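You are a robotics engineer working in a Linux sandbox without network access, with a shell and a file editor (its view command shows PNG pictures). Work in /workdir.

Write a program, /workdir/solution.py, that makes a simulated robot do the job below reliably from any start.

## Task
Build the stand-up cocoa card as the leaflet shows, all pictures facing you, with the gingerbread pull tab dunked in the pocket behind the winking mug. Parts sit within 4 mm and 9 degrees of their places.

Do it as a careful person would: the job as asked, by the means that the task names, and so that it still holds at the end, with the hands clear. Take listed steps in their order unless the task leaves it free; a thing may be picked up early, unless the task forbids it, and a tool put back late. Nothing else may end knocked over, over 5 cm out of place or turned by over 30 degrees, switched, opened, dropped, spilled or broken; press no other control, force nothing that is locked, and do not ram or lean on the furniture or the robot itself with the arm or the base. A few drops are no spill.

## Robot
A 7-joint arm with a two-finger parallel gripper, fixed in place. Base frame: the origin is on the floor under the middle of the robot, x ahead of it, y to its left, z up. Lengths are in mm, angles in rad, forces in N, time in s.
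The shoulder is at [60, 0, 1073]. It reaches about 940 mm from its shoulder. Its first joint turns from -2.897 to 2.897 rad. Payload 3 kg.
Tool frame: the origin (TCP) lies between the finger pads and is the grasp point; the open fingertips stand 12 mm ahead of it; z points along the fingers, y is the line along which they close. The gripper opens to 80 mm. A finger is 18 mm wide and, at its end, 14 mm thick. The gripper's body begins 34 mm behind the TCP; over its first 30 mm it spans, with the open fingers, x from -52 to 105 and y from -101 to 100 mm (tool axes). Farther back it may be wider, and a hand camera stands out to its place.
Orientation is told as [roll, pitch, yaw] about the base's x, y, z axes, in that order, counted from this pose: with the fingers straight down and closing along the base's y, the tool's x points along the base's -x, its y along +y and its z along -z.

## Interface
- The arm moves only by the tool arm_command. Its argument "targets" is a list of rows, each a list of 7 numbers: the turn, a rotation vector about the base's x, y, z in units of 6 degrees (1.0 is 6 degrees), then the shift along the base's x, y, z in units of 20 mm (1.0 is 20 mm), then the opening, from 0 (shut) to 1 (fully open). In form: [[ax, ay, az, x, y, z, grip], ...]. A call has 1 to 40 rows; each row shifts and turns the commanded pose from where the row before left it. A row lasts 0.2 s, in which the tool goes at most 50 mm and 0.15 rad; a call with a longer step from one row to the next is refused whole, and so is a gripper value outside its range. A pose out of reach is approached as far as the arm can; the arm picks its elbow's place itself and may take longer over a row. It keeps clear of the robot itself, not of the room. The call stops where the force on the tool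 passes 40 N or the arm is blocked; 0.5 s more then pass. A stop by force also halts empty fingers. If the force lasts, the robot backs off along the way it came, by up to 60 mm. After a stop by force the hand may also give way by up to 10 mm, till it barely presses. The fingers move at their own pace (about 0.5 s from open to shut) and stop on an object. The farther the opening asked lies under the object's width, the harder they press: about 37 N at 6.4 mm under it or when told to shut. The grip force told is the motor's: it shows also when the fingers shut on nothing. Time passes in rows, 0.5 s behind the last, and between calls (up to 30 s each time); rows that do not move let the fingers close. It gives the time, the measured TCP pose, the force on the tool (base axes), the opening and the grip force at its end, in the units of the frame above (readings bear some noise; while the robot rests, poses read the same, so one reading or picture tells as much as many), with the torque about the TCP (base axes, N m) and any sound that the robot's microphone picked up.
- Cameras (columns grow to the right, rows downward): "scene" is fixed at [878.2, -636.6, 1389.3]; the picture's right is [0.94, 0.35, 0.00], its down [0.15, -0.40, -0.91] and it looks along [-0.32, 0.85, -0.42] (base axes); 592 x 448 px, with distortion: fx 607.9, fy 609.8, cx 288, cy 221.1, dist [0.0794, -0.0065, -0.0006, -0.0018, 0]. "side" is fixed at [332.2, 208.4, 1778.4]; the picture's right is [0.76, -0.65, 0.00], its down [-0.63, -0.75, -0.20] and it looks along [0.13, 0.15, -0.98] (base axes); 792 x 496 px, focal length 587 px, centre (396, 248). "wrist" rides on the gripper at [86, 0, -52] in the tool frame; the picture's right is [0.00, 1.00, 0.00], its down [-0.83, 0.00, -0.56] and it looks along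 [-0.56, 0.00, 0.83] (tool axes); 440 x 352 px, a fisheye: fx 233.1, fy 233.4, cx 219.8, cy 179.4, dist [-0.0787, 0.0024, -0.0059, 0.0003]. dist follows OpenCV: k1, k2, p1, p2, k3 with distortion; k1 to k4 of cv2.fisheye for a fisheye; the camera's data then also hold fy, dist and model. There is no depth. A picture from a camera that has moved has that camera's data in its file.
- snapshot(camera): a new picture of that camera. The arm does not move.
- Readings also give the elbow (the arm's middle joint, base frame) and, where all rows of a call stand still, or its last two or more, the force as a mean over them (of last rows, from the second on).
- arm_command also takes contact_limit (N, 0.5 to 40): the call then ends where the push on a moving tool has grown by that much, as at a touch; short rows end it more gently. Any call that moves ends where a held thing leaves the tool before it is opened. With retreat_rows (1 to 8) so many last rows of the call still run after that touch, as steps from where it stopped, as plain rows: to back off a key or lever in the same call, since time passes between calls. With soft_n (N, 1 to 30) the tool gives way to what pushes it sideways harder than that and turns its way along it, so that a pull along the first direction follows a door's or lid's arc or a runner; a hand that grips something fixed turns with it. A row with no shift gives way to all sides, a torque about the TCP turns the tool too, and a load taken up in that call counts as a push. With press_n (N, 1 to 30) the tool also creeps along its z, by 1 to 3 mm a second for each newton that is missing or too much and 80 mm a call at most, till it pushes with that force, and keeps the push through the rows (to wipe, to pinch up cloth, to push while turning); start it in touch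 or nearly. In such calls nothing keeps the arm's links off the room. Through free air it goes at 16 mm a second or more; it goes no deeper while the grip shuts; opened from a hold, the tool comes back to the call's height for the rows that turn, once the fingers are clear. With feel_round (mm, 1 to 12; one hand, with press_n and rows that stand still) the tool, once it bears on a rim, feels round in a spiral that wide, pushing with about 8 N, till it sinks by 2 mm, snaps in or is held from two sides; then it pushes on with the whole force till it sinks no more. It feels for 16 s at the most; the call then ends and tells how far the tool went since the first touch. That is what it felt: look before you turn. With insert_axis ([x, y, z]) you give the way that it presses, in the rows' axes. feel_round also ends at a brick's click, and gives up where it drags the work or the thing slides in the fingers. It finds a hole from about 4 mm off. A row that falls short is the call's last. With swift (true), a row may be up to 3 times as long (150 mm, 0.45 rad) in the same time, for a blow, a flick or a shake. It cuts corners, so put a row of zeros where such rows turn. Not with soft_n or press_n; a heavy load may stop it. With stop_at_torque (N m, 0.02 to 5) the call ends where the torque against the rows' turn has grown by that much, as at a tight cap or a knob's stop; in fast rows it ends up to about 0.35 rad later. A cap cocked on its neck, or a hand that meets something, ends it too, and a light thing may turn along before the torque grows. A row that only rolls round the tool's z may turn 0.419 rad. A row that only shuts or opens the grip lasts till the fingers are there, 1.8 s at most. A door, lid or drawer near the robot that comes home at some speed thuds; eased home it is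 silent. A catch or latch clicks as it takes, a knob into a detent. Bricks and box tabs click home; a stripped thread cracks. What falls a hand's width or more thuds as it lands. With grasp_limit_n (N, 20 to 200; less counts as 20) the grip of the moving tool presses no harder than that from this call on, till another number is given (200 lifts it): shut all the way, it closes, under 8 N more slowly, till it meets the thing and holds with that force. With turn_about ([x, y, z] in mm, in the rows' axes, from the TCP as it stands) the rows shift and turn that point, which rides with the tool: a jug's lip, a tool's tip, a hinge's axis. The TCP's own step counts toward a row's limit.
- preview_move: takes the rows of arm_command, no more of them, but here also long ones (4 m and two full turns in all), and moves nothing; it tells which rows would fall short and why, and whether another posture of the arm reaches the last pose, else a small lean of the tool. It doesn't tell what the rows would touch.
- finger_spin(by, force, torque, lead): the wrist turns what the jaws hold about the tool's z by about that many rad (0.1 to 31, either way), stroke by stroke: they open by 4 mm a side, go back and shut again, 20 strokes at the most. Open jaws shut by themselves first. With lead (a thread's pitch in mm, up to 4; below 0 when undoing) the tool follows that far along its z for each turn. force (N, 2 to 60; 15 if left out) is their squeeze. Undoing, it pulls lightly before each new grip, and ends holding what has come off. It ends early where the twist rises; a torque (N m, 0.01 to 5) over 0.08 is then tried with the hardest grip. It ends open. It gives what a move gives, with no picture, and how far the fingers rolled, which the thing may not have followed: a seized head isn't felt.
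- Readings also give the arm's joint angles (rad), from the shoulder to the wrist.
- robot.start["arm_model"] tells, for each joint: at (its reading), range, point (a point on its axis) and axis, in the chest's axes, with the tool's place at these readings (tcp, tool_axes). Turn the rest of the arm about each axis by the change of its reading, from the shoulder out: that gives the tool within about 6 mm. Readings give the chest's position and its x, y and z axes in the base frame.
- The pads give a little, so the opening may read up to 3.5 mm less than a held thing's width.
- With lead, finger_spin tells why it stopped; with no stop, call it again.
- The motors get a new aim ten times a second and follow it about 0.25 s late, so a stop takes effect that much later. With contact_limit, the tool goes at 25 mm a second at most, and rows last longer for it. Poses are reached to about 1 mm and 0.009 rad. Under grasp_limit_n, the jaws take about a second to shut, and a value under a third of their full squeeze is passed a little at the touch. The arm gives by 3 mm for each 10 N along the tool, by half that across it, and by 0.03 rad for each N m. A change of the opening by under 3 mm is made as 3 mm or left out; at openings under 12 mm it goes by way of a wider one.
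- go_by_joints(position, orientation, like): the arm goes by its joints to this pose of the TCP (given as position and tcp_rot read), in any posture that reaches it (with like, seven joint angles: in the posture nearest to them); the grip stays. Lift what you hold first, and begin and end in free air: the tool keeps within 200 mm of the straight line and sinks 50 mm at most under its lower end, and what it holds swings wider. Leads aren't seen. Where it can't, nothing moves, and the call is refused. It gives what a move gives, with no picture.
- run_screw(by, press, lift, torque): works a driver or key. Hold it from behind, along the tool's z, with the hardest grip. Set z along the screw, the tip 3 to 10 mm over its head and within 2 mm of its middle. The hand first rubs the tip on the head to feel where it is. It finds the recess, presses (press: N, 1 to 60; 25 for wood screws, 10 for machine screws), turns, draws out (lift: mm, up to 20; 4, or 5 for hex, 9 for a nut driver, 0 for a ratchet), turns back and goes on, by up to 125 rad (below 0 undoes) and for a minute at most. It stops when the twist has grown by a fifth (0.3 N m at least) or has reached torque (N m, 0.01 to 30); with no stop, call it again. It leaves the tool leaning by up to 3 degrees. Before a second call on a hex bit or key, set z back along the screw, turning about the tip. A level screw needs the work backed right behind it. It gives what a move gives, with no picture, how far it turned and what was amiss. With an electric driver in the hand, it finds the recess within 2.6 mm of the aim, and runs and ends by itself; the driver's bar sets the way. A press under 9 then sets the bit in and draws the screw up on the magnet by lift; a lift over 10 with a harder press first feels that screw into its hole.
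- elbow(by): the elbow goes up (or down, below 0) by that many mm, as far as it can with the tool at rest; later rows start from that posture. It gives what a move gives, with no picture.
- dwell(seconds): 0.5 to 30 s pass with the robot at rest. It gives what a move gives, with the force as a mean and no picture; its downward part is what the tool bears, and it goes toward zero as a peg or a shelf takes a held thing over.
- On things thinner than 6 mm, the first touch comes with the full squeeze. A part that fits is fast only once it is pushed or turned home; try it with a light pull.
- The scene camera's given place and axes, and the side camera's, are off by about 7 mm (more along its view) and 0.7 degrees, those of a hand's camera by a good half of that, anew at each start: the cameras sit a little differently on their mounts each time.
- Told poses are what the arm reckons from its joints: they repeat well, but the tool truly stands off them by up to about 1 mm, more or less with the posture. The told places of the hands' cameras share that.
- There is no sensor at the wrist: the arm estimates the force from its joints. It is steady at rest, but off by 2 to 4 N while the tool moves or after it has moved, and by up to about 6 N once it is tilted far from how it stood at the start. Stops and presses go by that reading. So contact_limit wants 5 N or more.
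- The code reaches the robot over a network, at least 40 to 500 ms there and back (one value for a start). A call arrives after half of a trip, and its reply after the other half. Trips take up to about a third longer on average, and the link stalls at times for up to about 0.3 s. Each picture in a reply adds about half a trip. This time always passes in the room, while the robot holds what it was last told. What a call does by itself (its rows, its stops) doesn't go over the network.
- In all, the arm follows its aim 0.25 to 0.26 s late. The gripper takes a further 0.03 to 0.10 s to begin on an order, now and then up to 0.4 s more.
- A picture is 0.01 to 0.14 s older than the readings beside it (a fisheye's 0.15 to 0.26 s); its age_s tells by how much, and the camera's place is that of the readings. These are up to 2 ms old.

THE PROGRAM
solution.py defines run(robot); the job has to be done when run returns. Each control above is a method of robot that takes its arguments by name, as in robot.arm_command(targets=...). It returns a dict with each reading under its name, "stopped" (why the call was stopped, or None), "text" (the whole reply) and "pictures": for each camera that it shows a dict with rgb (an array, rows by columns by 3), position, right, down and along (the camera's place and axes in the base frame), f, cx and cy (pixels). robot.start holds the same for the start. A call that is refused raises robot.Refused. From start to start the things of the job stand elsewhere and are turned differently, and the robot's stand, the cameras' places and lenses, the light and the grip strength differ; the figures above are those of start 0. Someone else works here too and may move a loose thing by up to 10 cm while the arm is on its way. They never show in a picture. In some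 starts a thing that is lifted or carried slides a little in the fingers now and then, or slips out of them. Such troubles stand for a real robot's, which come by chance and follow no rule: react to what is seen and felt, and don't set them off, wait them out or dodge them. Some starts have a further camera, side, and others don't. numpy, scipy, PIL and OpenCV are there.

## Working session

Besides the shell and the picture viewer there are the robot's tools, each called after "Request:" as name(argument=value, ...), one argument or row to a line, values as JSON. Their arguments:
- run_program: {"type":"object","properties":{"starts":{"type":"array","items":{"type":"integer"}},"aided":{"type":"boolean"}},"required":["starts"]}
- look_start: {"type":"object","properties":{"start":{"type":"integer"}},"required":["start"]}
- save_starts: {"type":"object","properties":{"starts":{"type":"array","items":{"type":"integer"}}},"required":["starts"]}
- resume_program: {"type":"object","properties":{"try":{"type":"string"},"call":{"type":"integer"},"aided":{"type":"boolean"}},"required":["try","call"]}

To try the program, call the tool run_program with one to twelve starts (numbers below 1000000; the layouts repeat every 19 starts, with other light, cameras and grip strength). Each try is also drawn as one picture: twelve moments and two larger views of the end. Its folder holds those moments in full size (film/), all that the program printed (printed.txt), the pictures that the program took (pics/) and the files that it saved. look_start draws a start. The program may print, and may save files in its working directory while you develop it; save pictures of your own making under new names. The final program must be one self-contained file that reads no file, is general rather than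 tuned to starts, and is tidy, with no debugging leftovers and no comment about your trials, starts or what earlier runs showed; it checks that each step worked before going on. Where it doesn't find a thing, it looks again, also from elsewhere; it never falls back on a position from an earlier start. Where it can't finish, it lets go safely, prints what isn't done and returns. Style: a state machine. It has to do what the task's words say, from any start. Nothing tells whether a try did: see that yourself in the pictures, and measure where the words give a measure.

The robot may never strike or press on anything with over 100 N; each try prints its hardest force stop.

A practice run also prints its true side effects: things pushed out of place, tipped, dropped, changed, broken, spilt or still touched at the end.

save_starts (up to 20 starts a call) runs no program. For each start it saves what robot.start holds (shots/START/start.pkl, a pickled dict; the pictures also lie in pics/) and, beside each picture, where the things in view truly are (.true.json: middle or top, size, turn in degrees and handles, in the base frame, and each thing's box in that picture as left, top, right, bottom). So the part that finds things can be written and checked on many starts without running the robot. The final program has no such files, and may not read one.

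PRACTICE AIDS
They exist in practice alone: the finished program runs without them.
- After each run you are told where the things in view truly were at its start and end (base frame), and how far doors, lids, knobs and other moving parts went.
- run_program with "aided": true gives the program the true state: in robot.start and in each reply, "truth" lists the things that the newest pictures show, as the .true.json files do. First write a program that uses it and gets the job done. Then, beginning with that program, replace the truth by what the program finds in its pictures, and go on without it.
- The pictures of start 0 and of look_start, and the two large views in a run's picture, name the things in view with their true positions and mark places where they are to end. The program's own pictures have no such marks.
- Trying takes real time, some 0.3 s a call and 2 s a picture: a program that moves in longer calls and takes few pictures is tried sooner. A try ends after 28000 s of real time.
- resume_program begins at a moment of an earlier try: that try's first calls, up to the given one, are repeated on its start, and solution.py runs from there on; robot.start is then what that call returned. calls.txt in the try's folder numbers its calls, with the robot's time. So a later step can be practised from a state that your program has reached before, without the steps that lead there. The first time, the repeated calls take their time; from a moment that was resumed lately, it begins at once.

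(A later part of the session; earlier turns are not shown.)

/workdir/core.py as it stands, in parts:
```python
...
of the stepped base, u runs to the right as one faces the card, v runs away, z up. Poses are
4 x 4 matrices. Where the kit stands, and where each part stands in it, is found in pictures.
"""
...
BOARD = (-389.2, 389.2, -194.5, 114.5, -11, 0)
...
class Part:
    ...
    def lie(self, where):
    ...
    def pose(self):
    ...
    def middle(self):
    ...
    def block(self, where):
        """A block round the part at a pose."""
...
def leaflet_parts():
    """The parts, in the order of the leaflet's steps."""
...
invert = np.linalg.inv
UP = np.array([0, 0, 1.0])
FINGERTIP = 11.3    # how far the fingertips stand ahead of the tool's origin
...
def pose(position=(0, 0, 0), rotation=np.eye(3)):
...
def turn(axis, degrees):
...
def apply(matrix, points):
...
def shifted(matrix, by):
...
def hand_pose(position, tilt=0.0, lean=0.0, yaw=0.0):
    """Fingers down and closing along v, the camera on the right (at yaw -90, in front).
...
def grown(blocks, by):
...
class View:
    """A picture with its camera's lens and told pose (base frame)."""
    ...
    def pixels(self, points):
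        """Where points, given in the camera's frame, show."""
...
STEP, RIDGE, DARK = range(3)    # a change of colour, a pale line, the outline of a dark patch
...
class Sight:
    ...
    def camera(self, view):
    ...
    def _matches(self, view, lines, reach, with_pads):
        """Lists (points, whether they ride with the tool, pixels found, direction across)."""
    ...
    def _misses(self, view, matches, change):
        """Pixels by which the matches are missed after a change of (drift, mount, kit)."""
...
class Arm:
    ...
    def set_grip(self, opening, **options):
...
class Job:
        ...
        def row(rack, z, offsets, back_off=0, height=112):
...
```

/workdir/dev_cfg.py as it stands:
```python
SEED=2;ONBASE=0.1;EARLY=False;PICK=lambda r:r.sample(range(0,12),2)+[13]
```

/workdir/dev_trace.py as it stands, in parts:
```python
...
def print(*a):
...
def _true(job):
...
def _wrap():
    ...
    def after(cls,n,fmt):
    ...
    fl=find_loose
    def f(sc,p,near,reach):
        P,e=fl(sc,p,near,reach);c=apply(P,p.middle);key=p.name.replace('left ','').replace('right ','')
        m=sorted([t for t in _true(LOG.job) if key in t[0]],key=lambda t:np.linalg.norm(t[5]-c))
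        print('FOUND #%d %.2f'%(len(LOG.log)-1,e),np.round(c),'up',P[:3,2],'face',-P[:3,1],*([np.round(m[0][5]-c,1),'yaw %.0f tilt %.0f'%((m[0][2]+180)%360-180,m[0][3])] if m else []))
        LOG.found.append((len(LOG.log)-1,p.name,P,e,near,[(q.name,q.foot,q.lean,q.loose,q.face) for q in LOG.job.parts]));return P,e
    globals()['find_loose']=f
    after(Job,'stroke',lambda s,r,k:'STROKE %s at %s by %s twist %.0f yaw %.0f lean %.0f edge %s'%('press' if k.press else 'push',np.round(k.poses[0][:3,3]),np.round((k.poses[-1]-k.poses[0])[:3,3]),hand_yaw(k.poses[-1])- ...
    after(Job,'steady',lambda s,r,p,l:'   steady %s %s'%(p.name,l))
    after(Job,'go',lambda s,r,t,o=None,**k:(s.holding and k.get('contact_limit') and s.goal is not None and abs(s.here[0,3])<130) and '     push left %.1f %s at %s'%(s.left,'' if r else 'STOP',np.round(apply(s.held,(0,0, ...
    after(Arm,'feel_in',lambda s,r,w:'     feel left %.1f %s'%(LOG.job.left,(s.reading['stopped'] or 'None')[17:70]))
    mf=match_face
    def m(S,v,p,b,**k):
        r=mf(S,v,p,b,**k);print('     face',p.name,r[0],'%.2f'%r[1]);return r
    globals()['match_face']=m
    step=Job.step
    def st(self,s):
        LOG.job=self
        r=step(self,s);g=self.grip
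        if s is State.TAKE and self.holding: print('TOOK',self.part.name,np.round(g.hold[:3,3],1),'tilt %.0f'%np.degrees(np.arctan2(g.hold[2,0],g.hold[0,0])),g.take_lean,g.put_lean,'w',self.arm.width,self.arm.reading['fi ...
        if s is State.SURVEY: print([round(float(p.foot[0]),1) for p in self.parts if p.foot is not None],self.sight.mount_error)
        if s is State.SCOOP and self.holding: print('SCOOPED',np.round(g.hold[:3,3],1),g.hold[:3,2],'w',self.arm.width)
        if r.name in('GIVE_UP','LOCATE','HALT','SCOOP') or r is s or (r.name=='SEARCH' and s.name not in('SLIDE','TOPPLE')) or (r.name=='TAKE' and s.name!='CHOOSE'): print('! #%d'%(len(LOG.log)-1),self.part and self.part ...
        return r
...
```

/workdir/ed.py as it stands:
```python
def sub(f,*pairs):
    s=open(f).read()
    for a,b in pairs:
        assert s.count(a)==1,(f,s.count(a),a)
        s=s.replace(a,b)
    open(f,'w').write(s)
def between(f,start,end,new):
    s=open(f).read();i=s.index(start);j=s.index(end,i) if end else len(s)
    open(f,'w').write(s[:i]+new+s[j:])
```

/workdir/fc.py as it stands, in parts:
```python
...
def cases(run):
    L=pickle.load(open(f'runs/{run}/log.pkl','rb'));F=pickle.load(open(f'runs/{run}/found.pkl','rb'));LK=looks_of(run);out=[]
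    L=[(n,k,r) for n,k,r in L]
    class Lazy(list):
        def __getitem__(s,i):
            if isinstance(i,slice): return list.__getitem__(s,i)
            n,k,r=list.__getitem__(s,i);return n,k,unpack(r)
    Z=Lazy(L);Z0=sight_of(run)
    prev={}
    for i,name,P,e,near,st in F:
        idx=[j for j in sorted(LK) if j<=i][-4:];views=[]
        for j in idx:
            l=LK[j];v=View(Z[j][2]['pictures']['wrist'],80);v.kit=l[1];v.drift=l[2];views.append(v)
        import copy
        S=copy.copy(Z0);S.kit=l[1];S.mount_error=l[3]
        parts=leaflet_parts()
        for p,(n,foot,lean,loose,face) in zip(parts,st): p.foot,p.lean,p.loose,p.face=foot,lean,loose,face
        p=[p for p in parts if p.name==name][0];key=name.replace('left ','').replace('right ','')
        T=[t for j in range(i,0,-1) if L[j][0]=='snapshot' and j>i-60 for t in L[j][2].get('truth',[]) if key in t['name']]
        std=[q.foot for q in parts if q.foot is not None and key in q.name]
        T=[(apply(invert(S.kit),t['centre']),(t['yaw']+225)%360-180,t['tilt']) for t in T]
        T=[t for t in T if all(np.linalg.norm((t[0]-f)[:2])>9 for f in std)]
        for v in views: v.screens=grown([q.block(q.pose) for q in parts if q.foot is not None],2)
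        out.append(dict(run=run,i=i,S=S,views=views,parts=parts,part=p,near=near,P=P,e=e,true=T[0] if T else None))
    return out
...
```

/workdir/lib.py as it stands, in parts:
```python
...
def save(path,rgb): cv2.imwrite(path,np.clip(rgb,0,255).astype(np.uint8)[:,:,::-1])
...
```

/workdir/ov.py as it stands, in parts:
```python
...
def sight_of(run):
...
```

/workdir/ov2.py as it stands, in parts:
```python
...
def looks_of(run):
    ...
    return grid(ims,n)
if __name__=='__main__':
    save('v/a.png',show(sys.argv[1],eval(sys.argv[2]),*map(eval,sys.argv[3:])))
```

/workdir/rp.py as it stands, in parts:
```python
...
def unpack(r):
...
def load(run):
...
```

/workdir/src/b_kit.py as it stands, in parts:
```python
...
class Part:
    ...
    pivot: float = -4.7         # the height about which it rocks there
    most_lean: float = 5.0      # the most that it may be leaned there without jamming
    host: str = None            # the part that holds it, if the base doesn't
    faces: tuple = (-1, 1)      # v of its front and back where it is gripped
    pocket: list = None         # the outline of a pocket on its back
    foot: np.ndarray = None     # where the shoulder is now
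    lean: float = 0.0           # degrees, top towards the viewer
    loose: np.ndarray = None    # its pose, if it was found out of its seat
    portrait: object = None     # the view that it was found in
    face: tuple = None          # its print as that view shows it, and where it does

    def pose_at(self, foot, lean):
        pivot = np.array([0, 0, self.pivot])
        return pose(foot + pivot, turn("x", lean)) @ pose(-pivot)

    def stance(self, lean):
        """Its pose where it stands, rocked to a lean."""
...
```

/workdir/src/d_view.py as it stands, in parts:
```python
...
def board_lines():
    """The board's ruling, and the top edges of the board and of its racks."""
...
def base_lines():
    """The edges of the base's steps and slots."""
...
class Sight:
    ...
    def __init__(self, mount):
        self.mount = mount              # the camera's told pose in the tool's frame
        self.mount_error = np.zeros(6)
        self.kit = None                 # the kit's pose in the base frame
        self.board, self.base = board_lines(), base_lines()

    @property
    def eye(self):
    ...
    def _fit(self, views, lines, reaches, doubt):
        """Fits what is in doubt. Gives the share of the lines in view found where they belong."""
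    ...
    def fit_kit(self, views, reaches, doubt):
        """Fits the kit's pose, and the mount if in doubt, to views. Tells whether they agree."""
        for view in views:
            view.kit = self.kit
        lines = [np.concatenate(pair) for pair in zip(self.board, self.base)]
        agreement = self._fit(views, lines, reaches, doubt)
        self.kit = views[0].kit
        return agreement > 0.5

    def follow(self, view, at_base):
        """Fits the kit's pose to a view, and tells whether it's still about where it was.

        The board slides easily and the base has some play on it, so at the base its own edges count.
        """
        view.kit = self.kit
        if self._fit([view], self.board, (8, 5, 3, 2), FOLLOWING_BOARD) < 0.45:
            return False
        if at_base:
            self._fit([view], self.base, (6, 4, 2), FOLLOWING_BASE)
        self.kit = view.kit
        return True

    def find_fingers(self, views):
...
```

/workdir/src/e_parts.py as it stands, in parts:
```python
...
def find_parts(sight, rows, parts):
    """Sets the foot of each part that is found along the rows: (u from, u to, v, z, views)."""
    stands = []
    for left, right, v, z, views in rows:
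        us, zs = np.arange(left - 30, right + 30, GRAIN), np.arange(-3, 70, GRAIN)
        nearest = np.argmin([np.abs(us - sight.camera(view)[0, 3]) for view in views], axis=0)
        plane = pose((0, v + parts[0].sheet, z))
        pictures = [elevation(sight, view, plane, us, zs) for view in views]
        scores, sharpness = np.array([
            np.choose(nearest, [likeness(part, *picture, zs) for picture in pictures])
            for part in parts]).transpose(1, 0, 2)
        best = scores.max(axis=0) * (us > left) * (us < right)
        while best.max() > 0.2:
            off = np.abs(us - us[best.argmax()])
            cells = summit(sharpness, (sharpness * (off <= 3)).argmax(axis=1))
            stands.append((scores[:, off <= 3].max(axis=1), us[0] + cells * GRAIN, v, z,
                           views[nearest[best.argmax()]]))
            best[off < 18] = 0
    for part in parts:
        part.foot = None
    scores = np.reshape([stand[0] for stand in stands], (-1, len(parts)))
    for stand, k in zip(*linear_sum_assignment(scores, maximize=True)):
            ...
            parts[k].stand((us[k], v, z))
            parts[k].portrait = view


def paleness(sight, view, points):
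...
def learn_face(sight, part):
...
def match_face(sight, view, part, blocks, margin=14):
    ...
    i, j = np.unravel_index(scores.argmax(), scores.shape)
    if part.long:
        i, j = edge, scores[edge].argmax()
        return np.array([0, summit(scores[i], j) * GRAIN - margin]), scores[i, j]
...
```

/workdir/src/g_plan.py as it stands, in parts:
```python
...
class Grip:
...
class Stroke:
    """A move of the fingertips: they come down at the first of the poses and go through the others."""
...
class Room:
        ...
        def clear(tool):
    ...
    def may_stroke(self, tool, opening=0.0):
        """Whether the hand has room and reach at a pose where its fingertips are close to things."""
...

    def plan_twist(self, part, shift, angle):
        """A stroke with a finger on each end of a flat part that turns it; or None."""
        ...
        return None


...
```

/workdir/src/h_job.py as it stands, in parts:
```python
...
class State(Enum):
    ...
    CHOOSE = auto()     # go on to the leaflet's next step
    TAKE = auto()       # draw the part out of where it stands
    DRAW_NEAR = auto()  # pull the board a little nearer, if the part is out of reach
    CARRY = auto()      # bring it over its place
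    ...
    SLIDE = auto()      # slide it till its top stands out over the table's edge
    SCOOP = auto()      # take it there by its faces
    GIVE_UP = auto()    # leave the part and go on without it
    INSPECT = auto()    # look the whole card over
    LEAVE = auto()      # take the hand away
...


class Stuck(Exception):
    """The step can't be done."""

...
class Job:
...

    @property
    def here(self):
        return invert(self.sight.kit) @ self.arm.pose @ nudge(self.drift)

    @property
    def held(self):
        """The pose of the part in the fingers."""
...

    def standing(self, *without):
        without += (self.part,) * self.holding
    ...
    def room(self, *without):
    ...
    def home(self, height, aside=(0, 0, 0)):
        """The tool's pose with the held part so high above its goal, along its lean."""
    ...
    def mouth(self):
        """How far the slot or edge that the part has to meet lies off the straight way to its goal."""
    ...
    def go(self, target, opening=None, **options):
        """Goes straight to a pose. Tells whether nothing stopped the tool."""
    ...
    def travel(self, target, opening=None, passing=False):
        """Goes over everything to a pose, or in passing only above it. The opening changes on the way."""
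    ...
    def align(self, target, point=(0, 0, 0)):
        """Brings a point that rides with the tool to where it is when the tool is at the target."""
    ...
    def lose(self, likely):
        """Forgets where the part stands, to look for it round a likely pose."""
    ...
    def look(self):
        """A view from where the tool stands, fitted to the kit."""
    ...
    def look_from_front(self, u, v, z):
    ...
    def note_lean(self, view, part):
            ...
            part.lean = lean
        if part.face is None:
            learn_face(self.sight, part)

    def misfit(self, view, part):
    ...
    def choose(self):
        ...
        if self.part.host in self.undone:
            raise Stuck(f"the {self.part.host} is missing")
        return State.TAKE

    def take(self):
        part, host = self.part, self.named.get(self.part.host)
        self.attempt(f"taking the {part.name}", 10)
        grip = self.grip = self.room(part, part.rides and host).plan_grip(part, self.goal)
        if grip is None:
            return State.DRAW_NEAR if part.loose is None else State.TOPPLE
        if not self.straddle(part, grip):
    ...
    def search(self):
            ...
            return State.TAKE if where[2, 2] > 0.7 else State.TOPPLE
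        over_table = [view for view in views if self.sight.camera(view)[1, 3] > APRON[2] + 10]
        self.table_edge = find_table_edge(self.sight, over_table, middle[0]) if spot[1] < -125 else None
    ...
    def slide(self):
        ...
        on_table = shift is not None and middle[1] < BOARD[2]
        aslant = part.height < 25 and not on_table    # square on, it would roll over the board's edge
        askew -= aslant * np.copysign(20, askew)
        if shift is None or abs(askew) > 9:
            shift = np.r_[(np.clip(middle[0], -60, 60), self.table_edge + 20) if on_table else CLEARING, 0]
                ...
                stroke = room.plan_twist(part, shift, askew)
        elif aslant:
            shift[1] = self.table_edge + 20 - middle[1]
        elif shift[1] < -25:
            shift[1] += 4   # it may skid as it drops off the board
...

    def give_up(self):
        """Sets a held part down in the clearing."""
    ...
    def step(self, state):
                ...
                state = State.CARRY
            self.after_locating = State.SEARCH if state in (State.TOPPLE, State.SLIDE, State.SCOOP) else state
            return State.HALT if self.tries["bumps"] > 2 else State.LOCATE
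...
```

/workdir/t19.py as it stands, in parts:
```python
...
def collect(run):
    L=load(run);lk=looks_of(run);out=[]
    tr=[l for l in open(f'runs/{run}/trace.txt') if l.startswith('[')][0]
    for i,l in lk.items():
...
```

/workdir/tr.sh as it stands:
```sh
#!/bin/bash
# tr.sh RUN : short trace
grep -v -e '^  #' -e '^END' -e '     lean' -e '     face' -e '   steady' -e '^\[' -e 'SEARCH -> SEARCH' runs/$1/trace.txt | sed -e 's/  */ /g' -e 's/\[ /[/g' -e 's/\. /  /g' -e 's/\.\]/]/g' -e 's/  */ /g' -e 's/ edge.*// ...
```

```bash
cd /workdir && cat ov2.py | head -30; cat > t30.py <<'E'
import sys,re
from ov2 import *
def views(run,step=1):
    L=pickle.load(open(f'runs/{run}/log.pkl','rb'));LK=looks_of(run);S=sight_of(run)
    us=eval([l for l in open(f'runs/{run}/trace.txt') if l.startswith('[')][0].split('] [')[0]+']')
    parts=leaflet_parts();names=[p.name for p in parts]
    st=L[0][2]['truth']
    for i in sorted(LK)[::step]:
        l=LK[i];w=[r['width'] for n,k,r in L[max(i-9,0):i] if 'width' in r][-1]
        v=View(unpack(L[i][2])['pictures']['wrist'],w);v.kit=l[1];v.drift=l[2];S.mount_error=l[3];S.kit=l[1]
        k=names.index(l[4]) if l[4] else 0
        v.screens=grown([q.block(pose(q.place)) for q in parts[:k+1]],2)
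        T=[t for t in L[i][2].get('truth',[]) if 'base' in t['name']]
        yield i,S,v,(apply(invert(l[1]),T[0]['centre']) if T else None)
if __name__=='__main__':
  for run in sys.argv[1:]:
    out=[]
    for i,s,view,b in views(run):
        lines=[np.concatenate(p) for p in zip(s.board,s.base)]
        use=(np.abs(lines[1][:,1])>0.9)&(lines[2]==STEP)
        m,n=s._matches(view,[x[use] for x in lines],3,False)
        h=(np.abs(s._misses(view,m,np.zeros(16)))<1.5).sum()
        out.append((i,int(n),int(h),b[0] if b is not None else np.nan))
    o=np.array(out);pickle.dump(o,open(f'/tmp/t30_{run}.pkl','wb'))
    for nm,sel in (('ok',np.abs(o[:,3])<3),('off',np.abs(o[:,3])>8)):
        q=o[sel]
        if len(q):
            big=q[:,1]>=12
            print(run,nm,len(q),'few',(~big).sum(),np.percentile(q[big,2]/q[big,1],[0,2,10,50,90,100]))
E
timeout 550 python3 t30.py 035_start7 035_start8 034_start4 034_start20 034_start25
```

```text
from ov import *
def looks_of(run):
    kit,mount,me,looks=pickle.load(open(f'runs/{run}/cal.pkl','rb'));return {l[0]:l for l in looks}
def fitted(run,L,i):
    S=sight_of(run);l=looks_of(run)[i];v=view_of(L,i);v.kit=S.kit=l[1];v.drift=l[2];S.mount_error=l[3];return S,v,l
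def show(run,idx,box=(190,140,250,260),f=5,n=4):
    L=load(run);ims=[]
    for i in idx:
        S,v,l=fitted(run,L,i);T=()
        if l[5] is not False:
            p=[p for p in leaflet_parts() if p.name==l[4]][0];T=apply(invert(l[5]),np.vstack([p.rim()[::2]+(0,p.sheet,0),np.array([[0,-1,p.lowest],[0,1,p.lowest]])]))
        ims.append(draw(S,v,T,S.base[0],box,f))
    return grid(ims,n)
if __name__=='__main__':
    save('v/a.png',show(sys.argv[1],eval(sys.argv[2]),*map(eval,sys.argv[3:])))
035_start7 ok 232 few 39 [0.46 0.57 0.73 0.87 1.   1.  ]
035_start7 off 95 few 5 [0.   0.   0.   0.14 0.27 0.47]
035_start8 ok 178 few 53 [0.41 0.58 0.72 0.91 1.   1.  ]
034_start4 ok 71 few 6 [0.44 0.61 0.75 0.89 1.   1.  ]
034_start20 ok 72 few 7 [0.43 0.55 0.75 0.91 1.   1.  ]
034_start25 ok 64 few 2 [0.38 0.49 0.69 0.89 1.   1.  ]
```

```bash
cd /workdir && cp -r src bak/src_035 && python3 - <<'E'
from ed import *
sub('src/d_view.py',
('''        self.board, self.base = board_lines(), base_lines()
''','''        self.board, self.base = board_lines(), base_lines()
        self.lines = [np.concatenate(pair) for pair in zip(self.board, self.base)]
'''),
('''        lines = [np.concatenate(pair) for pair in zip(self.board, self.base)]
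        agreement = self._fit(views, lines, reaches, doubt)
''','''        agreement = self._fit(views, self.lines, reaches, doubt)
'''),
('''        The board slides easily and the base has some play on it, so at the base its own edges count.
        """''','''        The board slides easily and the base has some play on it, so at the base its own edges count.
        The ruling repeats, so a long slide to the side shows only in the ends of the racks and steps.
        """'''),
('''        self.kit = view.kit
        return True
''','''        _, directions, kinds = self.lines
        ends = [item[(directions[:, 0] == 0) & (kinds == STEP)] for item in self.lines]
        matches, expected = self._matches(view, ends, 3, False)
        if (np.abs(self._misses(view, matches, np.zeros(16))) < 1.5).sum() < 0.3 * expected - 3:
            return False
        self.kit = view.kit
        return True
'''))
sub('src/e_parts.py',
('''        part.foot = None
    scores =''','''        part.foot = part.portrait = None
    scores ='''),
('''            parts[k].portrait = view
''','''            parts[k].portrait = view
            learn_face(sight, parts[k])
'''))
sub('src/b_kit.py',('''# the view that it was found in''','''# the view that it was found in, till its lean there is known'''))
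sub('src/h_job.py',
('''    TAKE = auto()       # draw the part out of where it stands
''','''    SPOT = auto()       # see that the part still stands in its rack
    TAKE = auto()       # draw it out of where it stands
'''),
('''        if part.face is None:
            learn_face(self.sight, part)
''','''        if part.portrait is not None:
            learn_face(self.sight, part)
            part.portrait = None
'''),
('''            raise Stuck(f"the {self.part.host} is missing")
        return State.TAKE
''','''            raise Stuck(f"the {self.part.host} is missing")
        return State.SPOT

    def spot(self):
        part, (u, v, z), half = self.part, self.part.foot, self.part.shoulder
        view = self.look_from_front(u, v - half / 2, 108 + half / 3)
        find_parts(self.sight, [(u - half, u + half, v, z, [view])], [part])
        return State.TAKE if part.foot is not None else self.lose(pose((u, v, z)))
'''))
E
python3 - <<'E'
import re
s=open('/workdir/dev_trace.py').read()
s=s.replace("    after(Job,'steady',","""    sp=Job.spot
    def spot(s):
        f=s.part.foot.copy();r=sp(s);print('     spot',s.part.name,None if s.part.foot is None else np.round(s.part.foot[0]-f[0],2));return r
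    Job.spot=spot
    after(Job,'steady',""").replace("s.name!='CHOOSE')","s.name!='SPOT')")
open('/workdir/dev_trace.py','w').write(s)
E
sed -i "s/-e '     lean'/-e '     lean' -e '     spot'/" tr.sh
python3 build.py dev_trace.py dev_log.py && python3 -c "import solution"; rm -f trace.txt
```

```text
(no output)
```

```bash
cd /workdir && grep -A0 FOUND runs/035_start12/trace.txt | tail -16 | head -8 | cut -c1-150; cat > t31.py <<'E'
from fc import *
C=cases(sys.argv[1]);sel=[c for c in C if c['i'] in map(int,sys.argv[2:])]
ims=[]
for c in sel:
    S=c['S'];row=[]
    for v in c['views']:
        ctr=v.pixels(apply(invert(S.camera(v)),c['true'][0]))
        row.append(cv2.resize(cv2.getRectSubPix(v.rgb.astype(np.uint8),(190,190),tuple(map(float,ctr))),None,fx=2,fy=2))
    ims.append(np.hstack(row))
save('v/a.png',np.vstack(ims))
E
python3 t31.py 035_start12 873 901; grep -h banner start0/pics/*.true.json shots/0/pics/*scene*.true.json 2>/dev/null | head -2; python3 - <<'E'
import json,glob
for f in glob.glob('/workdir/shots/*/pics/*scene*.true.json')[:1]:
    d=json.load(open(f));d=d if isinstance(d,list) else d.get('things',d)
    print([t for t in d if 'banner' in t['name']])
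E
```

```text
--
FOUND #909 -0.63 [ 31. -33.  56.] up [-0.6  -0.58  0.56] face [0.3  0.49 0.82] [ -10.7 -169.7  -57.4] yaw -180 tilt 180
--
FOUND #917 -0.50 [-52. -29.  79.] up [-0.02 -0.81 -0.59] face [ 0.84 -0.33  0.43] [  69.2 -173.4  -79.9] yaw -180 tilt 180
--
FOUND #929 -0.32 [ 41. -51.  16.] up [ 0.08  0.06 -1.  ] face [-0.   -1.   -0.06] [ -18.6 -150.5  -17. ] yaw -180 tilt 180
--
FOUND #938 -0.81 [145. -41.  65.] up [-0.24 -0.97  0.08] face [-0.56  0.2   0.8 ] [-127.6 -161.2  -66.5] yaw -180 tilt 180
{"time_s": 0.0, "things": [{"name": "gingerbread man cutout", "centre": [622.0, 170.0, 764.0], "size": [21.0, 2.0, 39.0], "yaw": -45.0, "tilt": 0, "foot_top_z": [744.0, 784.0], "box": [304, 324, 311, 343]}, {"name": "tree biscuit cutout", "centre": [595.0, 289.0, 767.0], "size": [28.0, 2.0, 44.0], "yaw": -45.0, "tilt": 0, "foot_top_z": [744.0, 789.0], "box": [309, 283, 318, 302]}, {"name": "gingerbread girl cutout", "centre": [548.0, 244.0, 766.0], "size": [22.0, 2.0, 42.0], "yaw": -45.0, "tilt": 0, "foot_top_z": [744.0, 787.0], "box": [279, 292, 285, 310]}, {"name": "candy cane cutout", "centre": [702.0, 182.0, 773.0], "size": [23.0, 2.0, 58.0], "yaw": -45.0, "tilt": 0, "foot_top_z": [744.0, 802.0], "box": [351, 319, 358, 349]}, {"name": "snowflake cup cutout", "centre": [275.0, 517.0, 770.0], "size": [43.0, 2.0, 50.0], "yaw": -45.0, "tilt": 0, "foot_top_z": [744.0, 795.0], "box": [211, 206, 218, 226]}, {"name": "marshmallow cup cutout", "centre": [183.0, 609.0, 770.0], "size": [45.0, 2.0, 51.0], "yaw": -45.0, "tilt": 0, "foot_top_z": [744.0, 795.0], "box": [195, 186, 201, 205]}, {"name": "candy cane cutout", "centre": [583.0, 209.0, 773.0], "size": [23.0, 2.0, 58.0], "yaw": -45.0, "tilt": 0, "foot_top_z": [744.0, 802.0], "box": [290, 298, 297, 325]}, {"name": "cream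 topped mug cutout", "centre": [340.0, 565.0, 777.0], "size": [48.0, 2.0, 65.0], "yaw": -45.0, "tilt": 0, "foot_top_z": [744.0, 810.0], "box": [244, 199, 253, 224]}, {"name": "dotted mug cutout", "centre": [234.0, 671.0, 773.0], "size": [47.0, 2.0, 56.0], "yaw": -45.0, "tilt": 0, "foot_top_z": [744.0, 801.0], "box": [224, 180, 230, 200]}, {"name": "winking mug cutout", "centre": [292.0, 619.0, 773.0], "size": [50.0, 9.0, 58.0], "yaw": -45.0, "tilt": 3, "foot_top_z": [744.0, 802.0], "box": [234, 190, 244, 211]}, {"name": "speech bubble cutout", "centre": [668.0, 216.0, 784.0], "size": [30.0, 2.0, 80.0], "yaw": -45.0, "tilt": 0, "foot_top_z": [744.0, 824.0], "box": [337, 293, 346, 333]}, {"name": "gingerbread pull tab", "centre": [629.0, 252.0, 784.0], "size": [17.0, 2.0, 80.0], "yaw": -45.0, "tilt": 3, "foot_top_z": [744.0, 824.0], "box": [322, 280, 329, 317]}, {"name": "snowflake backdrop", "centre": [362.0, 687.0, 795.0], "size": [229.0, 2.0, 102.0], "yaw": -45.0, "tilt": 4, "foot_top_z": [745.0, 846.0], "box": [256, 154, 295, 215]}, {"name": "folded greeting banner", "centre": [704.0, 308.0, 773.0], "size": [110.0, 7.0, 20.0], "yaw": -45.0, "tilt": 0, "foot_top_z": [763.0, 783.0], "box": [355, 279, 392, 319]}]}
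[{'name': 'folded greeting banner', 'centre': [916.0, 237.0, 773.0], 'size': [110.0, 7.0, 20.0], 'yaw': -45.0, 'tilt': 0, 'foot_top_z': [763.0, 783.0], 'box': [253, 162, 269, 192]}]
```

View /workdir/v/a.png

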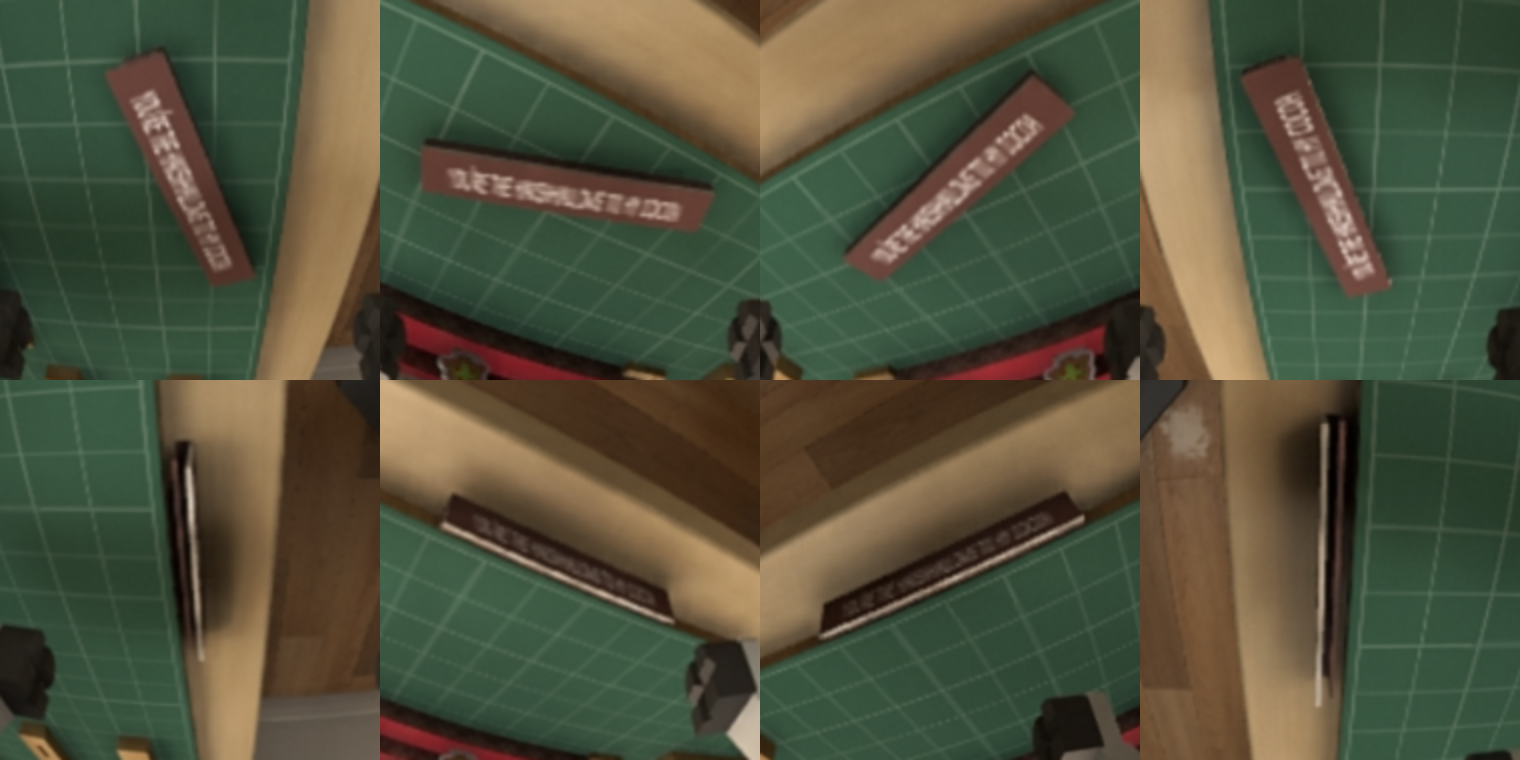

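```bash
cd /workdir && python3 - <<'E'
from ed import *
sub('src/h_job.py',
('''    SCOOP = auto()      # take it there by its faces
''','''    SCOOP = auto()      # take it there by its faces
    ROLL = auto()       # or, for the banner, tip it upright over the board's edge
'''),
('''        over_table = [view''','''        if self.rolls:
            return State.ROLL if self.room(part).plan_roll(part) else State.SLIDE
        over_table = [view'''),
('''        aslant = part.height < 25 and not on_table    # square on, it would roll over the board's edge
        askew -= aslant * np.copysign(20, askew)
''','''        if self.rolls:
            askew, shift = askew - np.copysign(180, askew), None
'''),
('''        elif aslant:
            shift[1] = self.table_edge + 20 - middle[1]
''',''),
('''    def standing(self, *without):''','''    @property
    def rolls(self):
        """Whether the lying part would roll over if it were slid off the board."""
        return self.part.rides and apply(self.part.pose, self.part.middle)[1] > BOARD[2]

    def standing(self, *without):'''),
('''    def give_up(self):''','''    def roll(self):
        """Pushes the banner, foot first, off the board, where it tips up between the open fingers."""
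        part = self.part
        stroke = self.room(part).plan_roll(part)
        start, over, back = stroke.poses
        self.travel(shifted(start, 20 * UP), stroke.opening)
        self.look()
        self.align(shifted(start, 20 * UP))
        if not (self.go(start, pace=2, contact_limit=5) and self.go(over, pace=1.5, contact_limit=stroke.force)):
            self.shift(20 * UP, pace=5)
            return self.lose(part.pose)
        self.go(back, pace=2, rest=1)
        hold = hand_pose((0, 0, back[2, 3] - BOARD[4]))
        if not self.pinch():
            self.arm.set_grip(stroke.opening)
            self.shift(20 * UP, pace=5)
            return self.lose(back @ invert(hold))
        self.grip, self.holding = Grip(hold, 0.0, 0.0), True
        self.shift(50 * UP, pace=6)
        return State.CARRY

    def give_up(self):'''),
('''if state in (State.TOPPLE, State.SLIDE, State.SCOOP) else state''','''if state in RECOVERIES else state'''),
('''class Stuck(Exception):''','''RECOVERIES = (State.TOPPLE, State.SLIDE, State.SCOOP, State.ROLL)


class Stuck(Exception):'''))
sub('src/g_plan.py',
('''    def plan_twist(self''','''    def plan_roll(self, part):
        """A push off the board for a part that lies before its edge with its top away; or None.

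        The fingers stand before and behind the part, and come back a little for it to stand between them.
        """
        u, v, z = apply(part.pose, part.middle)
        opening, yaw = part.height + 16, 0 if part.pose[2, 1] < 0 else -180
        poses = [hand_pose((u, at, FINGERTIP + 2), yaw=yaw)
                 for at in (v, BOARD[2] - opening / 2, BOARD[2] - part.thickness / 2 - 1)]
        ready = part.pose[1, 2] > 0.95 and z < part.thickness and abs(u) < 85
        if ready and all(self.may_stroke(tool, opening) for tool in poses):
            return Stroke(poses, press=False, force=8, opening=opening)
        return None

    def plan_twist(self'''))
E
cat > dev_ban.py <<'E'
import random
def _drops():
    Job.waiting=property(lambda s:[p for p in s.parts if p.name in ONLY and p not in s.placed and p.name not in s.undone])
    carry=Job.carry
    def c(self):
        if 'rng' not in LOG.__dict__:
            LOG.rng=random.Random(int(sum(LOG.start['position'])*10)+SEED);LOG.n=0
        if self.part.name!=ONLY[-1] or LOG.n>=NDROP: return carry(self)
        LOG.n+=1;self.tries.clear()
        if LOG.n>1: self.travel(pose((250,-60,80))@self.grip.hold@pose(-self.grip.hold[:3,3]))
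        over=self.home(self.part.sunk+9,self.mouth());h=self.here
        v=min(h[1,3],-114)
        legs=[abs(h[1,3]-v),abs(h[0,3]-over[0,3])]
        LOG.left=LOG.rng.uniform(*SPAN)*sum(legs)
        move=self.arm.move
        def m(target,opening=None,**kw):
            a=self.arm.aim;d=np.linalg.norm((target-a)[:2,3])
            if d<LOG.left: LOG.left-=d;return move(target,opening,**kw)
            n=int(d/35)+1;row=((target-a)[:3,3]/20/n).tolist();j=int(round(LOG.left/d*n));w=(self.part.thickness+8)/80
            self.arm.reading=LOG.arm_command(targets=[[0,0,0]+row+[0.]]*max(j-1,0)+[[0,0,0]+row+[w]]*min(2,n-max(j-1,0)))
            self.arm.aim=self.arm.pose;self.arm.opening=w*80;self.arm.set_grip(w*80+4);raise Slipped
        self.arm.move=m
        try: return carry(self)
        finally: del self.arm.move
    Job.carry=c
    roll=Job.roll
    def r(self):
        pinch=self.pinch
        def p():
            self.look();ok=pinch();print('ROLLED',ok,self.arm.width,[(np.round(t[5],1),round(t[2]),t[3]) for t in _true(self) if 'banner' in t[0]]);return ok
        self.pinch=p
        try: return roll(self)
        finally: del self.pinch
    Job.roll=r
_drops()
E
echo 'SEED=1;NDROP=3;SPAN=(0.5,0.95);ONLY=["backdrop","banner"]' > dev_cfg.py
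python3 build.py dev_trace.py dev_log.py dev_cfg.py dev_ban.py && python3 -c "import solution"; rm -f trace.txt
```

```text
(no output)
```

Request:
run_program(
  starts=[12,16],
  aided=true,
)

```text
start 12: the program ran to its end; ended at 493 s after 245 calls; force stops 0; side effects: none; picture: runs/036_start12/film.png
truly, at the start (base frame, mm): gingerbread man cutout middle [622.0, 99.0, 764.0], turned -45.0 degrees; tree biscuit cutout middle [595.0, 218.0, 767.0], turned -45.0 degrees; gingerbread girl cutout middle [548.0, 173.0, 766.0], turned -45.0 degrees; candy cane cutout middle [702.0, 111.0, 773.0], turned -45.0 degrees; snowflake cup cutout middle [275.0, 446.0, 770.0], turned -45.0 degrees; marshmallow cup cutout middle [183.0, 538.0, 770.0], turned -45.0 degrees; candy cane cutout middle [583.0, 138.0, 773.0], turned -45.0 degrees; cream topped mug cutout middle [340.0, 494.0, 777.0], turned -45.0 degrees; dotted mug cutout middle [234.0, 600.0, 773.0], turned -45.0 degrees; winking mug cutout middle [292.0, 549.0, 773.0], turned -45.0 degrees; speech bubble cutout middle [668.0, 145.0, 784.0], turned -45.0 degrees; gingerbread pull tab middle [629.0, 181.0, 784.0], turned -45.0 degrees; snowflake backdrop middle [362.0, 617.0, 795.0], turned -45.0 degrees; folded greeting banner middle [704.0, 237.0, 773.0], turned -45.0 degrees
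truly, at the end (base frame, mm): gingerbread man cutout middle [622.0, 99.0, 764.0], turned -45.0 degrees; tree biscuit cutout middle [595.0, 218.0, 767.0], turned -45.0 degrees; gingerbread girl cutout middle [548.0, 173.0, 766.0], turned -45.0 degrees; candy cane cutout middle [702.0, 112.0, 773.0], turned -45.0 degrees; snowflake cup cutout middle [276.0, 446.0, 770.0], turned -45.0 degrees; marshmallow cup cutout middle [183.0, 538.0, 770.0], turned -45.0 degrees; candy cane cutout middle [583.0, 138.0, 773.0], turned -45.0 degrees; cream topped mug cutout middle [341.0, 494.0, 777.0], turned -45.0 degrees; dotted mug cutout middle [234.0, 600.0, 773.0], turned -45.0 degrees; winking mug cutout middle [292.0, 549.0, 773.0], turned -45.0 degrees; speech bubble cutout middle [668.0, 145.0, 784.0], turned -45.0 degrees; gingerbread pull tab middle [629.0, 180.0, 784.0], turned -45.0 degrees; snowflake backdrop middle [553.0, 441.0, 824.0], turned -45.0 degrees; folded greeting banner middle [371.0, 256.0, 733.0], turned -45.0 degrees; green project board middle [495.0, 382.0, 755.0], turned -45.0 degrees; stepped card base middle [523.0, 410.0, 762.0], turned -45.0 degrees
Not done: the banner (it fell and wasn't found).

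start 16: the program ran to its end; ended at 502 s after 271 calls; force stops 0; side effects: none; picture: runs/036_start16/film.png
truly, at the start (base frame, mm): gingerbread man cutout middle [693.0, 170.0, 764.0], turned -45.0 degrees; tree biscuit cutout middle [666.0, 289.0, 767.0], turned -45.0 degrees; gingerbread girl cutout middle [619.0, 244.0, 766.0], turned -45.0 degrees; candy cane cutout middle [772.0, 182.0, 773.0], turned -45.0 degrees; snowflake cup cutout middle [346.0, 517.0, 770.0], turned -45.0 degrees; marshmallow cup cutout middle [254.0, 609.0, 770.0], turned -45.0 degrees; candy cane cutout middle [654.0, 209.0, 773.0], turned -45.0 degrees; cream topped mug cutout middle [411.0, 565.0, 777.0], turned -45.0 degrees; dotted mug cutout middle [305.0, 671.0, 773.0], turned -45.0 degrees; winking mug cutout middle [362.0, 619.0, 773.0], turned -45.0 degrees; speech bubble cutout middle [739.0, 216.0, 784.0], turned -45.0 degrees; gingerbread pull tab middle [700.0, 252.0, 784.0], turned -45.0 degrees; snowflake backdrop middle [433.0, 687.0, 795.0], turned -45.0 degrees; folded greeting banner middle [774.0, 308.0, 773.0], turned -45.0 degrees
truly, at the end (base frame, mm): gingerbread man cutout middle [693.0, 170.0, 764.0], turned -45.0 degrees; tree biscuit cutout middle [665.0, 289.0, 767.0], turned -45.0 degrees; gingerbread girl cutout middle [619.0, 244.0, 766.0], turned -45.0 degrees; candy cane cutout middle [772.0, 182.0, 773.0], turned -45.0 degrees; snowflake cup cutout middle [346.0, 517.0, 770.0], turned -45.0 degrees; marshmallow cup cutout middle [254.0, 609.0, 770.0], turned -45.0 degrees; candy cane cutout middle [653.0, 209.0, 773.0], turned -45.0 degrees; cream topped mug cutout middle [411.0, 565.0, 777.0], turned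 -45.0 degrees; dotted mug cutout middle [305.0, 671.0, 773.0], turned -45.0 degrees; winking mug cutout middle [362.0, 619.0, 773.0], turned -45.0 degrees; speech bubble cutout middle [739.0, 216.0, 784.0], turned -45.0 degrees; gingerbread pull tab middle [699.0, 250.0, 784.0], turned -45.0 degrees; snowflake backdrop middle [624.0, 511.0, 824.0], turned -45.0 degrees; folded greeting banner middle [448.0, 330.0, 733.0], turned -45.0 degrees; green project board middle [566.0, 452.0, 755.0], turned -45.0 degrees; stepped card base middle [593.0, 480.0, 762.0], turned -45.0 degrees
Not done: the banner (it fell and wasn't found).
```

```bash
cd /workdir; for s in 12 16; do echo == $s; ./tr.sh 036_start$s | awk '/TOOK banner/{f=1} f' | head -14 | cut -c1-150; done
```

```text
== 12
TOOK banner [-49.6 0 20.1] tilt 18 0.0 0.0 w 6.5 22.8
! #88 banner CARRY -> SEARCH [-12 -138 127]
FOUND #97 3.16 [90 -138 4] up [-0 0.99 0.12] [-1.1 0.1 -1.3] yaw 0 tilt 90
FOUND #105 3.17 [90 -138 4] up [-0.01 0.99 0.13] [1.8 -0.7 -1.4] yaw 0 tilt 90
STROKE press at [135 -140 20] by [-90 -20 0] twist 0 yaw 0 lean 0
FOUND #120 3.17 [1 -158 4] up [-0.01 0.99 0.14] [-1.2 -0.4 -1.4] yaw 1 tilt 90
ROLLED False 0.0 [(array([3.9, -204.2, -5.2]), 0, 43)]
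! #133 banner ROLL -> SEARCH [2 -197 34]
FOUND #142 0.01 [-72 -197 -0] up [0.01 -0.09 1 ] [71.9 -18.9 -7.9] yaw 0 tilt 90
FOUND #150 -0.74 [-16 -59 10] up [-0.02 -0.75 0.66] [18.9 -157.4 -18.1] yaw 0 tilt 90
FOUND #158 -0.37 [18 -58 9] up [0.01 -0.78 0.63] [-18 -157.7 -17.1] yaw 0 tilt 90
FOUND #170 -0.35 [52 -53 20] up [0.03 0.07 1 ] [-48.1 -164 -27.9] yaw 0 tilt 90
FOUND #181 -0.48 [23 -52 18] up [-0.11 -0.1 0.99] [-22.3 -164 -26.5] yaw 0 tilt 90
FOUND #190 -0.78 [237 -84 69] up [-0.86 -0.5 0.08] [-234.1 -132.7 -77.6] yaw 0 tilt 90
== 16
TOOK banner [-49.1 0 19.4] tilt 12 0.0 0.0 w 6.7 19.8
! #91 banner CARRY -> SEARCH [67 -159 129]
FOUND #100 2.39 [176 -172 4] up [0.04 1 0.05] [-0.1 -0.6 -0.9] yaw -1 tilt 90
FOUND #109 2.28 [176 -172 4] up [0.04 1 0.08] [2.8 0.3 -1.1] yaw -1 tilt 90
STROKE press at [224 -173 21] by [-176 0 0] twist 0 yaw -90 lean 24
FOUND #124 2.86 [80 -159 4] up [0.06 0.99 0.15] [-0.5 -0.7 -1.8] yaw -3 tilt 90
FOUND #132 2.93 [80 -159 4] up [0.06 0.99 0.15] [2.4 0.2 -1.7] yaw -3 tilt 90
STROKE press at [119 -160 21] by [-80 1 0] twist 0 yaw -90 lean 24
FOUND #147 2.93 [3 -157 4] up [0.06 0.99 0.14] [2.5 0.4 -1.6] yaw -3 tilt 90
ROLLED False 0.0 [(array([5.7, -203.1, -5.3]), 0, 43)]
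! #158 banner ROLL -> SEARCH [3 -197 33]
FOUND #167 -0.01 [4 -199 4] up [0.06 -0.29 0.96] [-1.3 -10.4 -12.5] yaw 0 tilt 90
FOUND #175 -0.34 [3 -211 1] up [-0.04 0.01 1 ] [3.4 2.4 -9 ] yaw 0 tilt 90
FOUND #183 0.08 [-3 -210 4] up [0.1 -0.03 0.99] [5.7 1 -12.1] yaw 0 tilt 90
```

```bash
cd /workdir && python3 - <<'E'
from ed import *
between('src/g_plan.py','    def plan_roll(','    def plan_twist(','''    def plan_roll(self, part):
        """Strokes that stand a part up on the table, if it lies before the board's edge with its top away.

        The first pushes it till its foot overhangs the edge, the second presses that down past the edge.
        """
        def stroke(*path):
            poses = [hand_pose((u, BOARD[2] + back, FINGERTIP + height), yaw=-90) for back, height in path]
            return Stroke(poses, press=False, force=10, opening=60)

        u, v, z = apply(part.pose, part.middle)
        behind = v - BOARD[2] + part.height / 2 + 13 + 44 * abs(part.pose[0, 2])
        before = -part.thickness - 9.7
        push = stroke((behind, 2), (part.height - 0.5, 2))
        press = stroke((before + 3.5, 11), (before, 0), (before, -8), (before - 4, -8))
        ready = part.pose[1, 2] > 0.95 and z < part.thickness and abs(u) < 85 and v > BOARD[2] + 12
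        return [push, press] if ready and self.may_stroke(push.poses[0], push.opening) else []

''')
between('src/h_job.py','    def roll(self):','    def give_up(','''    def roll(self):
        part, lying = self.part, self.part.pose
        for stroke in self.room(part).plan_roll(part):
            self.stroke(stroke)
        foot = (apply(lying, part.middle)[0], BOARD[2] - part.thickness / 2, BOARD[4])
        part.lie(pose(foot, turn("z", 0 if lying[2, 1] < 0 else 180)))
        return State.TAKE

''')
sub('src/h_job.py',('''        self.travel(shifted(start, 20 * UP), stroke.opening)
        touched''','''        self.travel(shifted(start, 20 * UP), stroke.opening)
        self.look()
        self.align(shifted(start, 20 * UP))
        touched'''))
sub('src/e_parts.py',('    if part.long:\n        i, j','    if part.long and not part.rides:\n        i, j'))
between('dev_ban.py','    roll=Job.roll','_drops()\n','') if False else None
s=open('dev_ban.py').read();i=s.index('    roll=Job.roll');open('dev_ban.py','w').write(s[:i]+'_drops()\n')
s=open('dev_ban.py').read()
s=s.replace("    carry=Job.carry\n","    carry=Job.carry;room=Job.room\n").replace("        if LOG.n>1: self.travel(pose((250,-60,80))@self.grip.hold@pose(-self.grip.hold[:3,3]))\n","        self.travel(hand_pose((130,-114,80)))\n")
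open('dev_ban.py','w').write(s)
E
echo 'SEED=1;NDROP=3;SPAN=(0.3,0.95);ONLY=["backdrop","banner"]' > dev_cfg.py
sed -i 's/self.travel(hand_pose((130,-114,80)))/self.travel(pose((130,-114,60))@self.grip.hold)/' dev_ban.py
python3 build.py dev_trace.py dev_log.py dev_cfg.py dev_ban.py && python3 -c "import solution"; rm -f trace.txt
```

```text
(no output)
```

Request:
run_program(
  starts=[12],
  aided=true,
)

```text
start 12: the program ran to its end; ended at 480 s after 240 calls; force stops 1, the hardest at 40 N; side effects: none; picture: runs/037_start12/film.png
truly, at the start (base frame, mm): gingerbread man cutout middle [622.0, 99.0, 764.0], turned -45.0 degrees; tree biscuit cutout middle [595.0, 218.0, 767.0], turned -45.0 degrees; gingerbread girl cutout middle [548.0, 173.0, 766.0], turned -45.0 degrees; candy cane cutout middle [702.0, 111.0, 773.0], turned -45.0 degrees; snowflake cup cutout middle [275.0, 446.0, 770.0], turned -45.0 degrees; marshmallow cup cutout middle [183.0, 538.0, 770.0], turned -45.0 degrees; candy cane cutout middle [583.0, 138.0, 773.0], turned -45.0 degrees; cream topped mug cutout middle [340.0, 494.0, 777.0], turned -45.0 degrees; dotted mug cutout middle [234.0, 600.0, 773.0], turned -45.0 degrees; winking mug cutout middle [292.0, 549.0, 773.0], turned -45.0 degrees; speech bubble cutout middle [668.0, 145.0, 784.0], turned -45.0 degrees; gingerbread pull tab middle [629.0, 181.0, 784.0], turned -45.0 degrees; snowflake backdrop middle [362.0, 617.0, 795.0], turned -45.0 degrees; folded greeting banner middle [704.0, 237.0, 773.0], turned -45.0 degrees
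truly, at the end (base frame, mm): gingerbread man cutout middle [623.0, 99.0, 764.0], turned -45.0 degrees; tree biscuit cutout middle [595.0, 219.0, 767.0], turned -45.0 degrees; gingerbread girl cutout middle [548.0, 174.0, 766.0], turned -45.0 degrees; candy cane cutout middle [702.0, 112.0, 773.0], turned -45.0 degrees; snowflake cup cutout middle [276.0, 446.0, 770.0], turned -45.0 degrees; marshmallow cup cutout middle [184.0, 538.0, 770.0], turned -45.0 degrees; candy cane cutout middle [583.0, 139.0, 773.0], turned -45.0 degrees; cream topped mug cutout middle [341.0, 494.0, 777.0], turned -45.0 degrees; dotted mug cutout middle [235.0, 601.0, 773.0], turned -45.0 degrees; winking mug cutout middle [292.0, 549.0, 773.0], turned -45.0 degrees; speech bubble cutout middle [669.0, 145.0, 784.0], turned -45.0 degrees; gingerbread pull tab middle [629.0, 181.0, 784.0], turned -45.0 degrees; snowflake backdrop middle [556.0, 441.0, 824.0], turned -45.0 degrees; folded greeting banner middle [383.0, 260.0, 733.0], turned -45.0 degrees; green project board middle [495.0, 382.0, 755.0], turned -45.0 degrees; stepped card base middle [525.0, 410.0, 762.0], turned -45.0 degrees
Not done: the banner (it fell and wasn't found).
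```

```bash
cd /workdir && awk '/TOOK banner/{f=1} f' runs/037_start12/trace.txt | grep -e FOUND -e STROKE -e '^!' -e TOOK -e 'true-est' -e face -e push -e 'END fold' | sed 's/  */ /g' | head -70 | cut -c1-140
```

```text
TOOK banner [-48.7 0. 19.7] tilt 12 0.0 0.0 w 6.5 23.3
! #86 banner CARRY -> SEARCH [-100. -113. 81.]
FOUND #95 3.11 [ 7. -101. 4.] up [0. 0.98 0.17] face [-0. -0.17 0.98] [-1.5 -1. -1.6] yaw 0 tilt 90
! #95 banner SEARCH -> SEARCH [ -72. -112. 98.]
FOUND #104 3.17 [ 7. -101. 4.] up [0. 0.99 0.15] face [-0. -0.15 0.99] [ 1.9 -1.7 -1.5] yaw 0 tilt 90
 #107 t208 [0.88 0.88] [ 5.5 -81.8 34.1] stand true-est [-0.2 -4.2 -1.5] yaw 0 tilt 90
STROKE push at [ 7. -78. 13.] by [ 0. -97. 0.] twist 0 yaw -90 lean 0 edge None
 #115 t227 [0.68] [ 7. -207.4 42.9] stand true-est [ 0.2 -93.7 -1.5] yaw 0 tilt 90
! stopped #118 stopped in row 5: the force on the tool passed its limit at 40 N (the readings are from af
STROKE push at [ 7. -208. 22.] by [ 0. -8. -19.] twist 0 yaw -90 lean 0 edge None
! #119 banner ROLL -> TAKE [ 6. -212. 33.]
 #122 t242 [0.89] [ 9.2 -205. 31.2] stand true-est [ 1.8 -3.5 -3.1] yaw 0 tilt 32
! #128 banner TAKE -> SEARCH [ 7. -203. 35.]
FOUND #137 -0.97 [-61. -95. 29.] up [-0.71 -0.26 0.65] face [-0.4 -0.62 -0.68] [ 66.4 -110.4 -36.7] yaw 0 tilt 90
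FOUND #145 -0.82 [208. -83. 23.] up [ 0.03 -0.67 0.74] face [ 0.01 -0.74 -0.67] [-199.5 -122.5 -31.1] yaw 0 tilt 90
FOUND #153 -0.42 [ 6. -206. 1.] up [0.03 0.23 0.97] face [ 0.02 -0.97 0.23] [-0.4 1.4 -8.9] yaw 0 tilt 90
FOUND #165 -0.26 [ 52. -53. 20.] up [0.03 0.03 1. ] face [-0. -1. 0.03] [ -44.8 -153.9 -28.6] yaw 0 tilt 90
FOUND #176 -0.64 [-224. -81. 10.] up [-0.01 -0.04 1. ] face [ 0. -1. -0.04] [ 229.4 -125. -18.3] yaw 0 tilt 90
FOUND #185 -0.70 [237. -88. 68.] up [-0.99 0.1 0.05] face [-0.11 -0.99 -0.13] [-228.1 -118.4 -75.8] yaw 0 tilt 90
FOUND #193 -0.67 [-219. -51. 11.] up [ 0.11 -0.75 0.65] face [ 0.02 -0.65 -0.76] [ 224.9 -154.7 -19.5] yaw 0 tilt 90
FOUND #203 -0.49 [240. -88. 68.] up [ 1. -0.1 0.02] face [-0.1 -1. 0.02] [-231.1 -117.9 -76.4] yaw 0 tilt 90
FOUND #213 -0.49 [-411. -108. 28.] up [-0.53 0.03 0.85] face [ 0.03 -1. 0.05] [416.3 -97.7 -36.5] yaw 0 tilt 90
! #213 banner SEARCH -> GIVE_UP [-279. 2. 103.]
 face backdrop [ 0. -0.12] 0.84
END folded greeting [ 5.7 -206.5 -8. ] 0.0 90 [-11. -4.]
```

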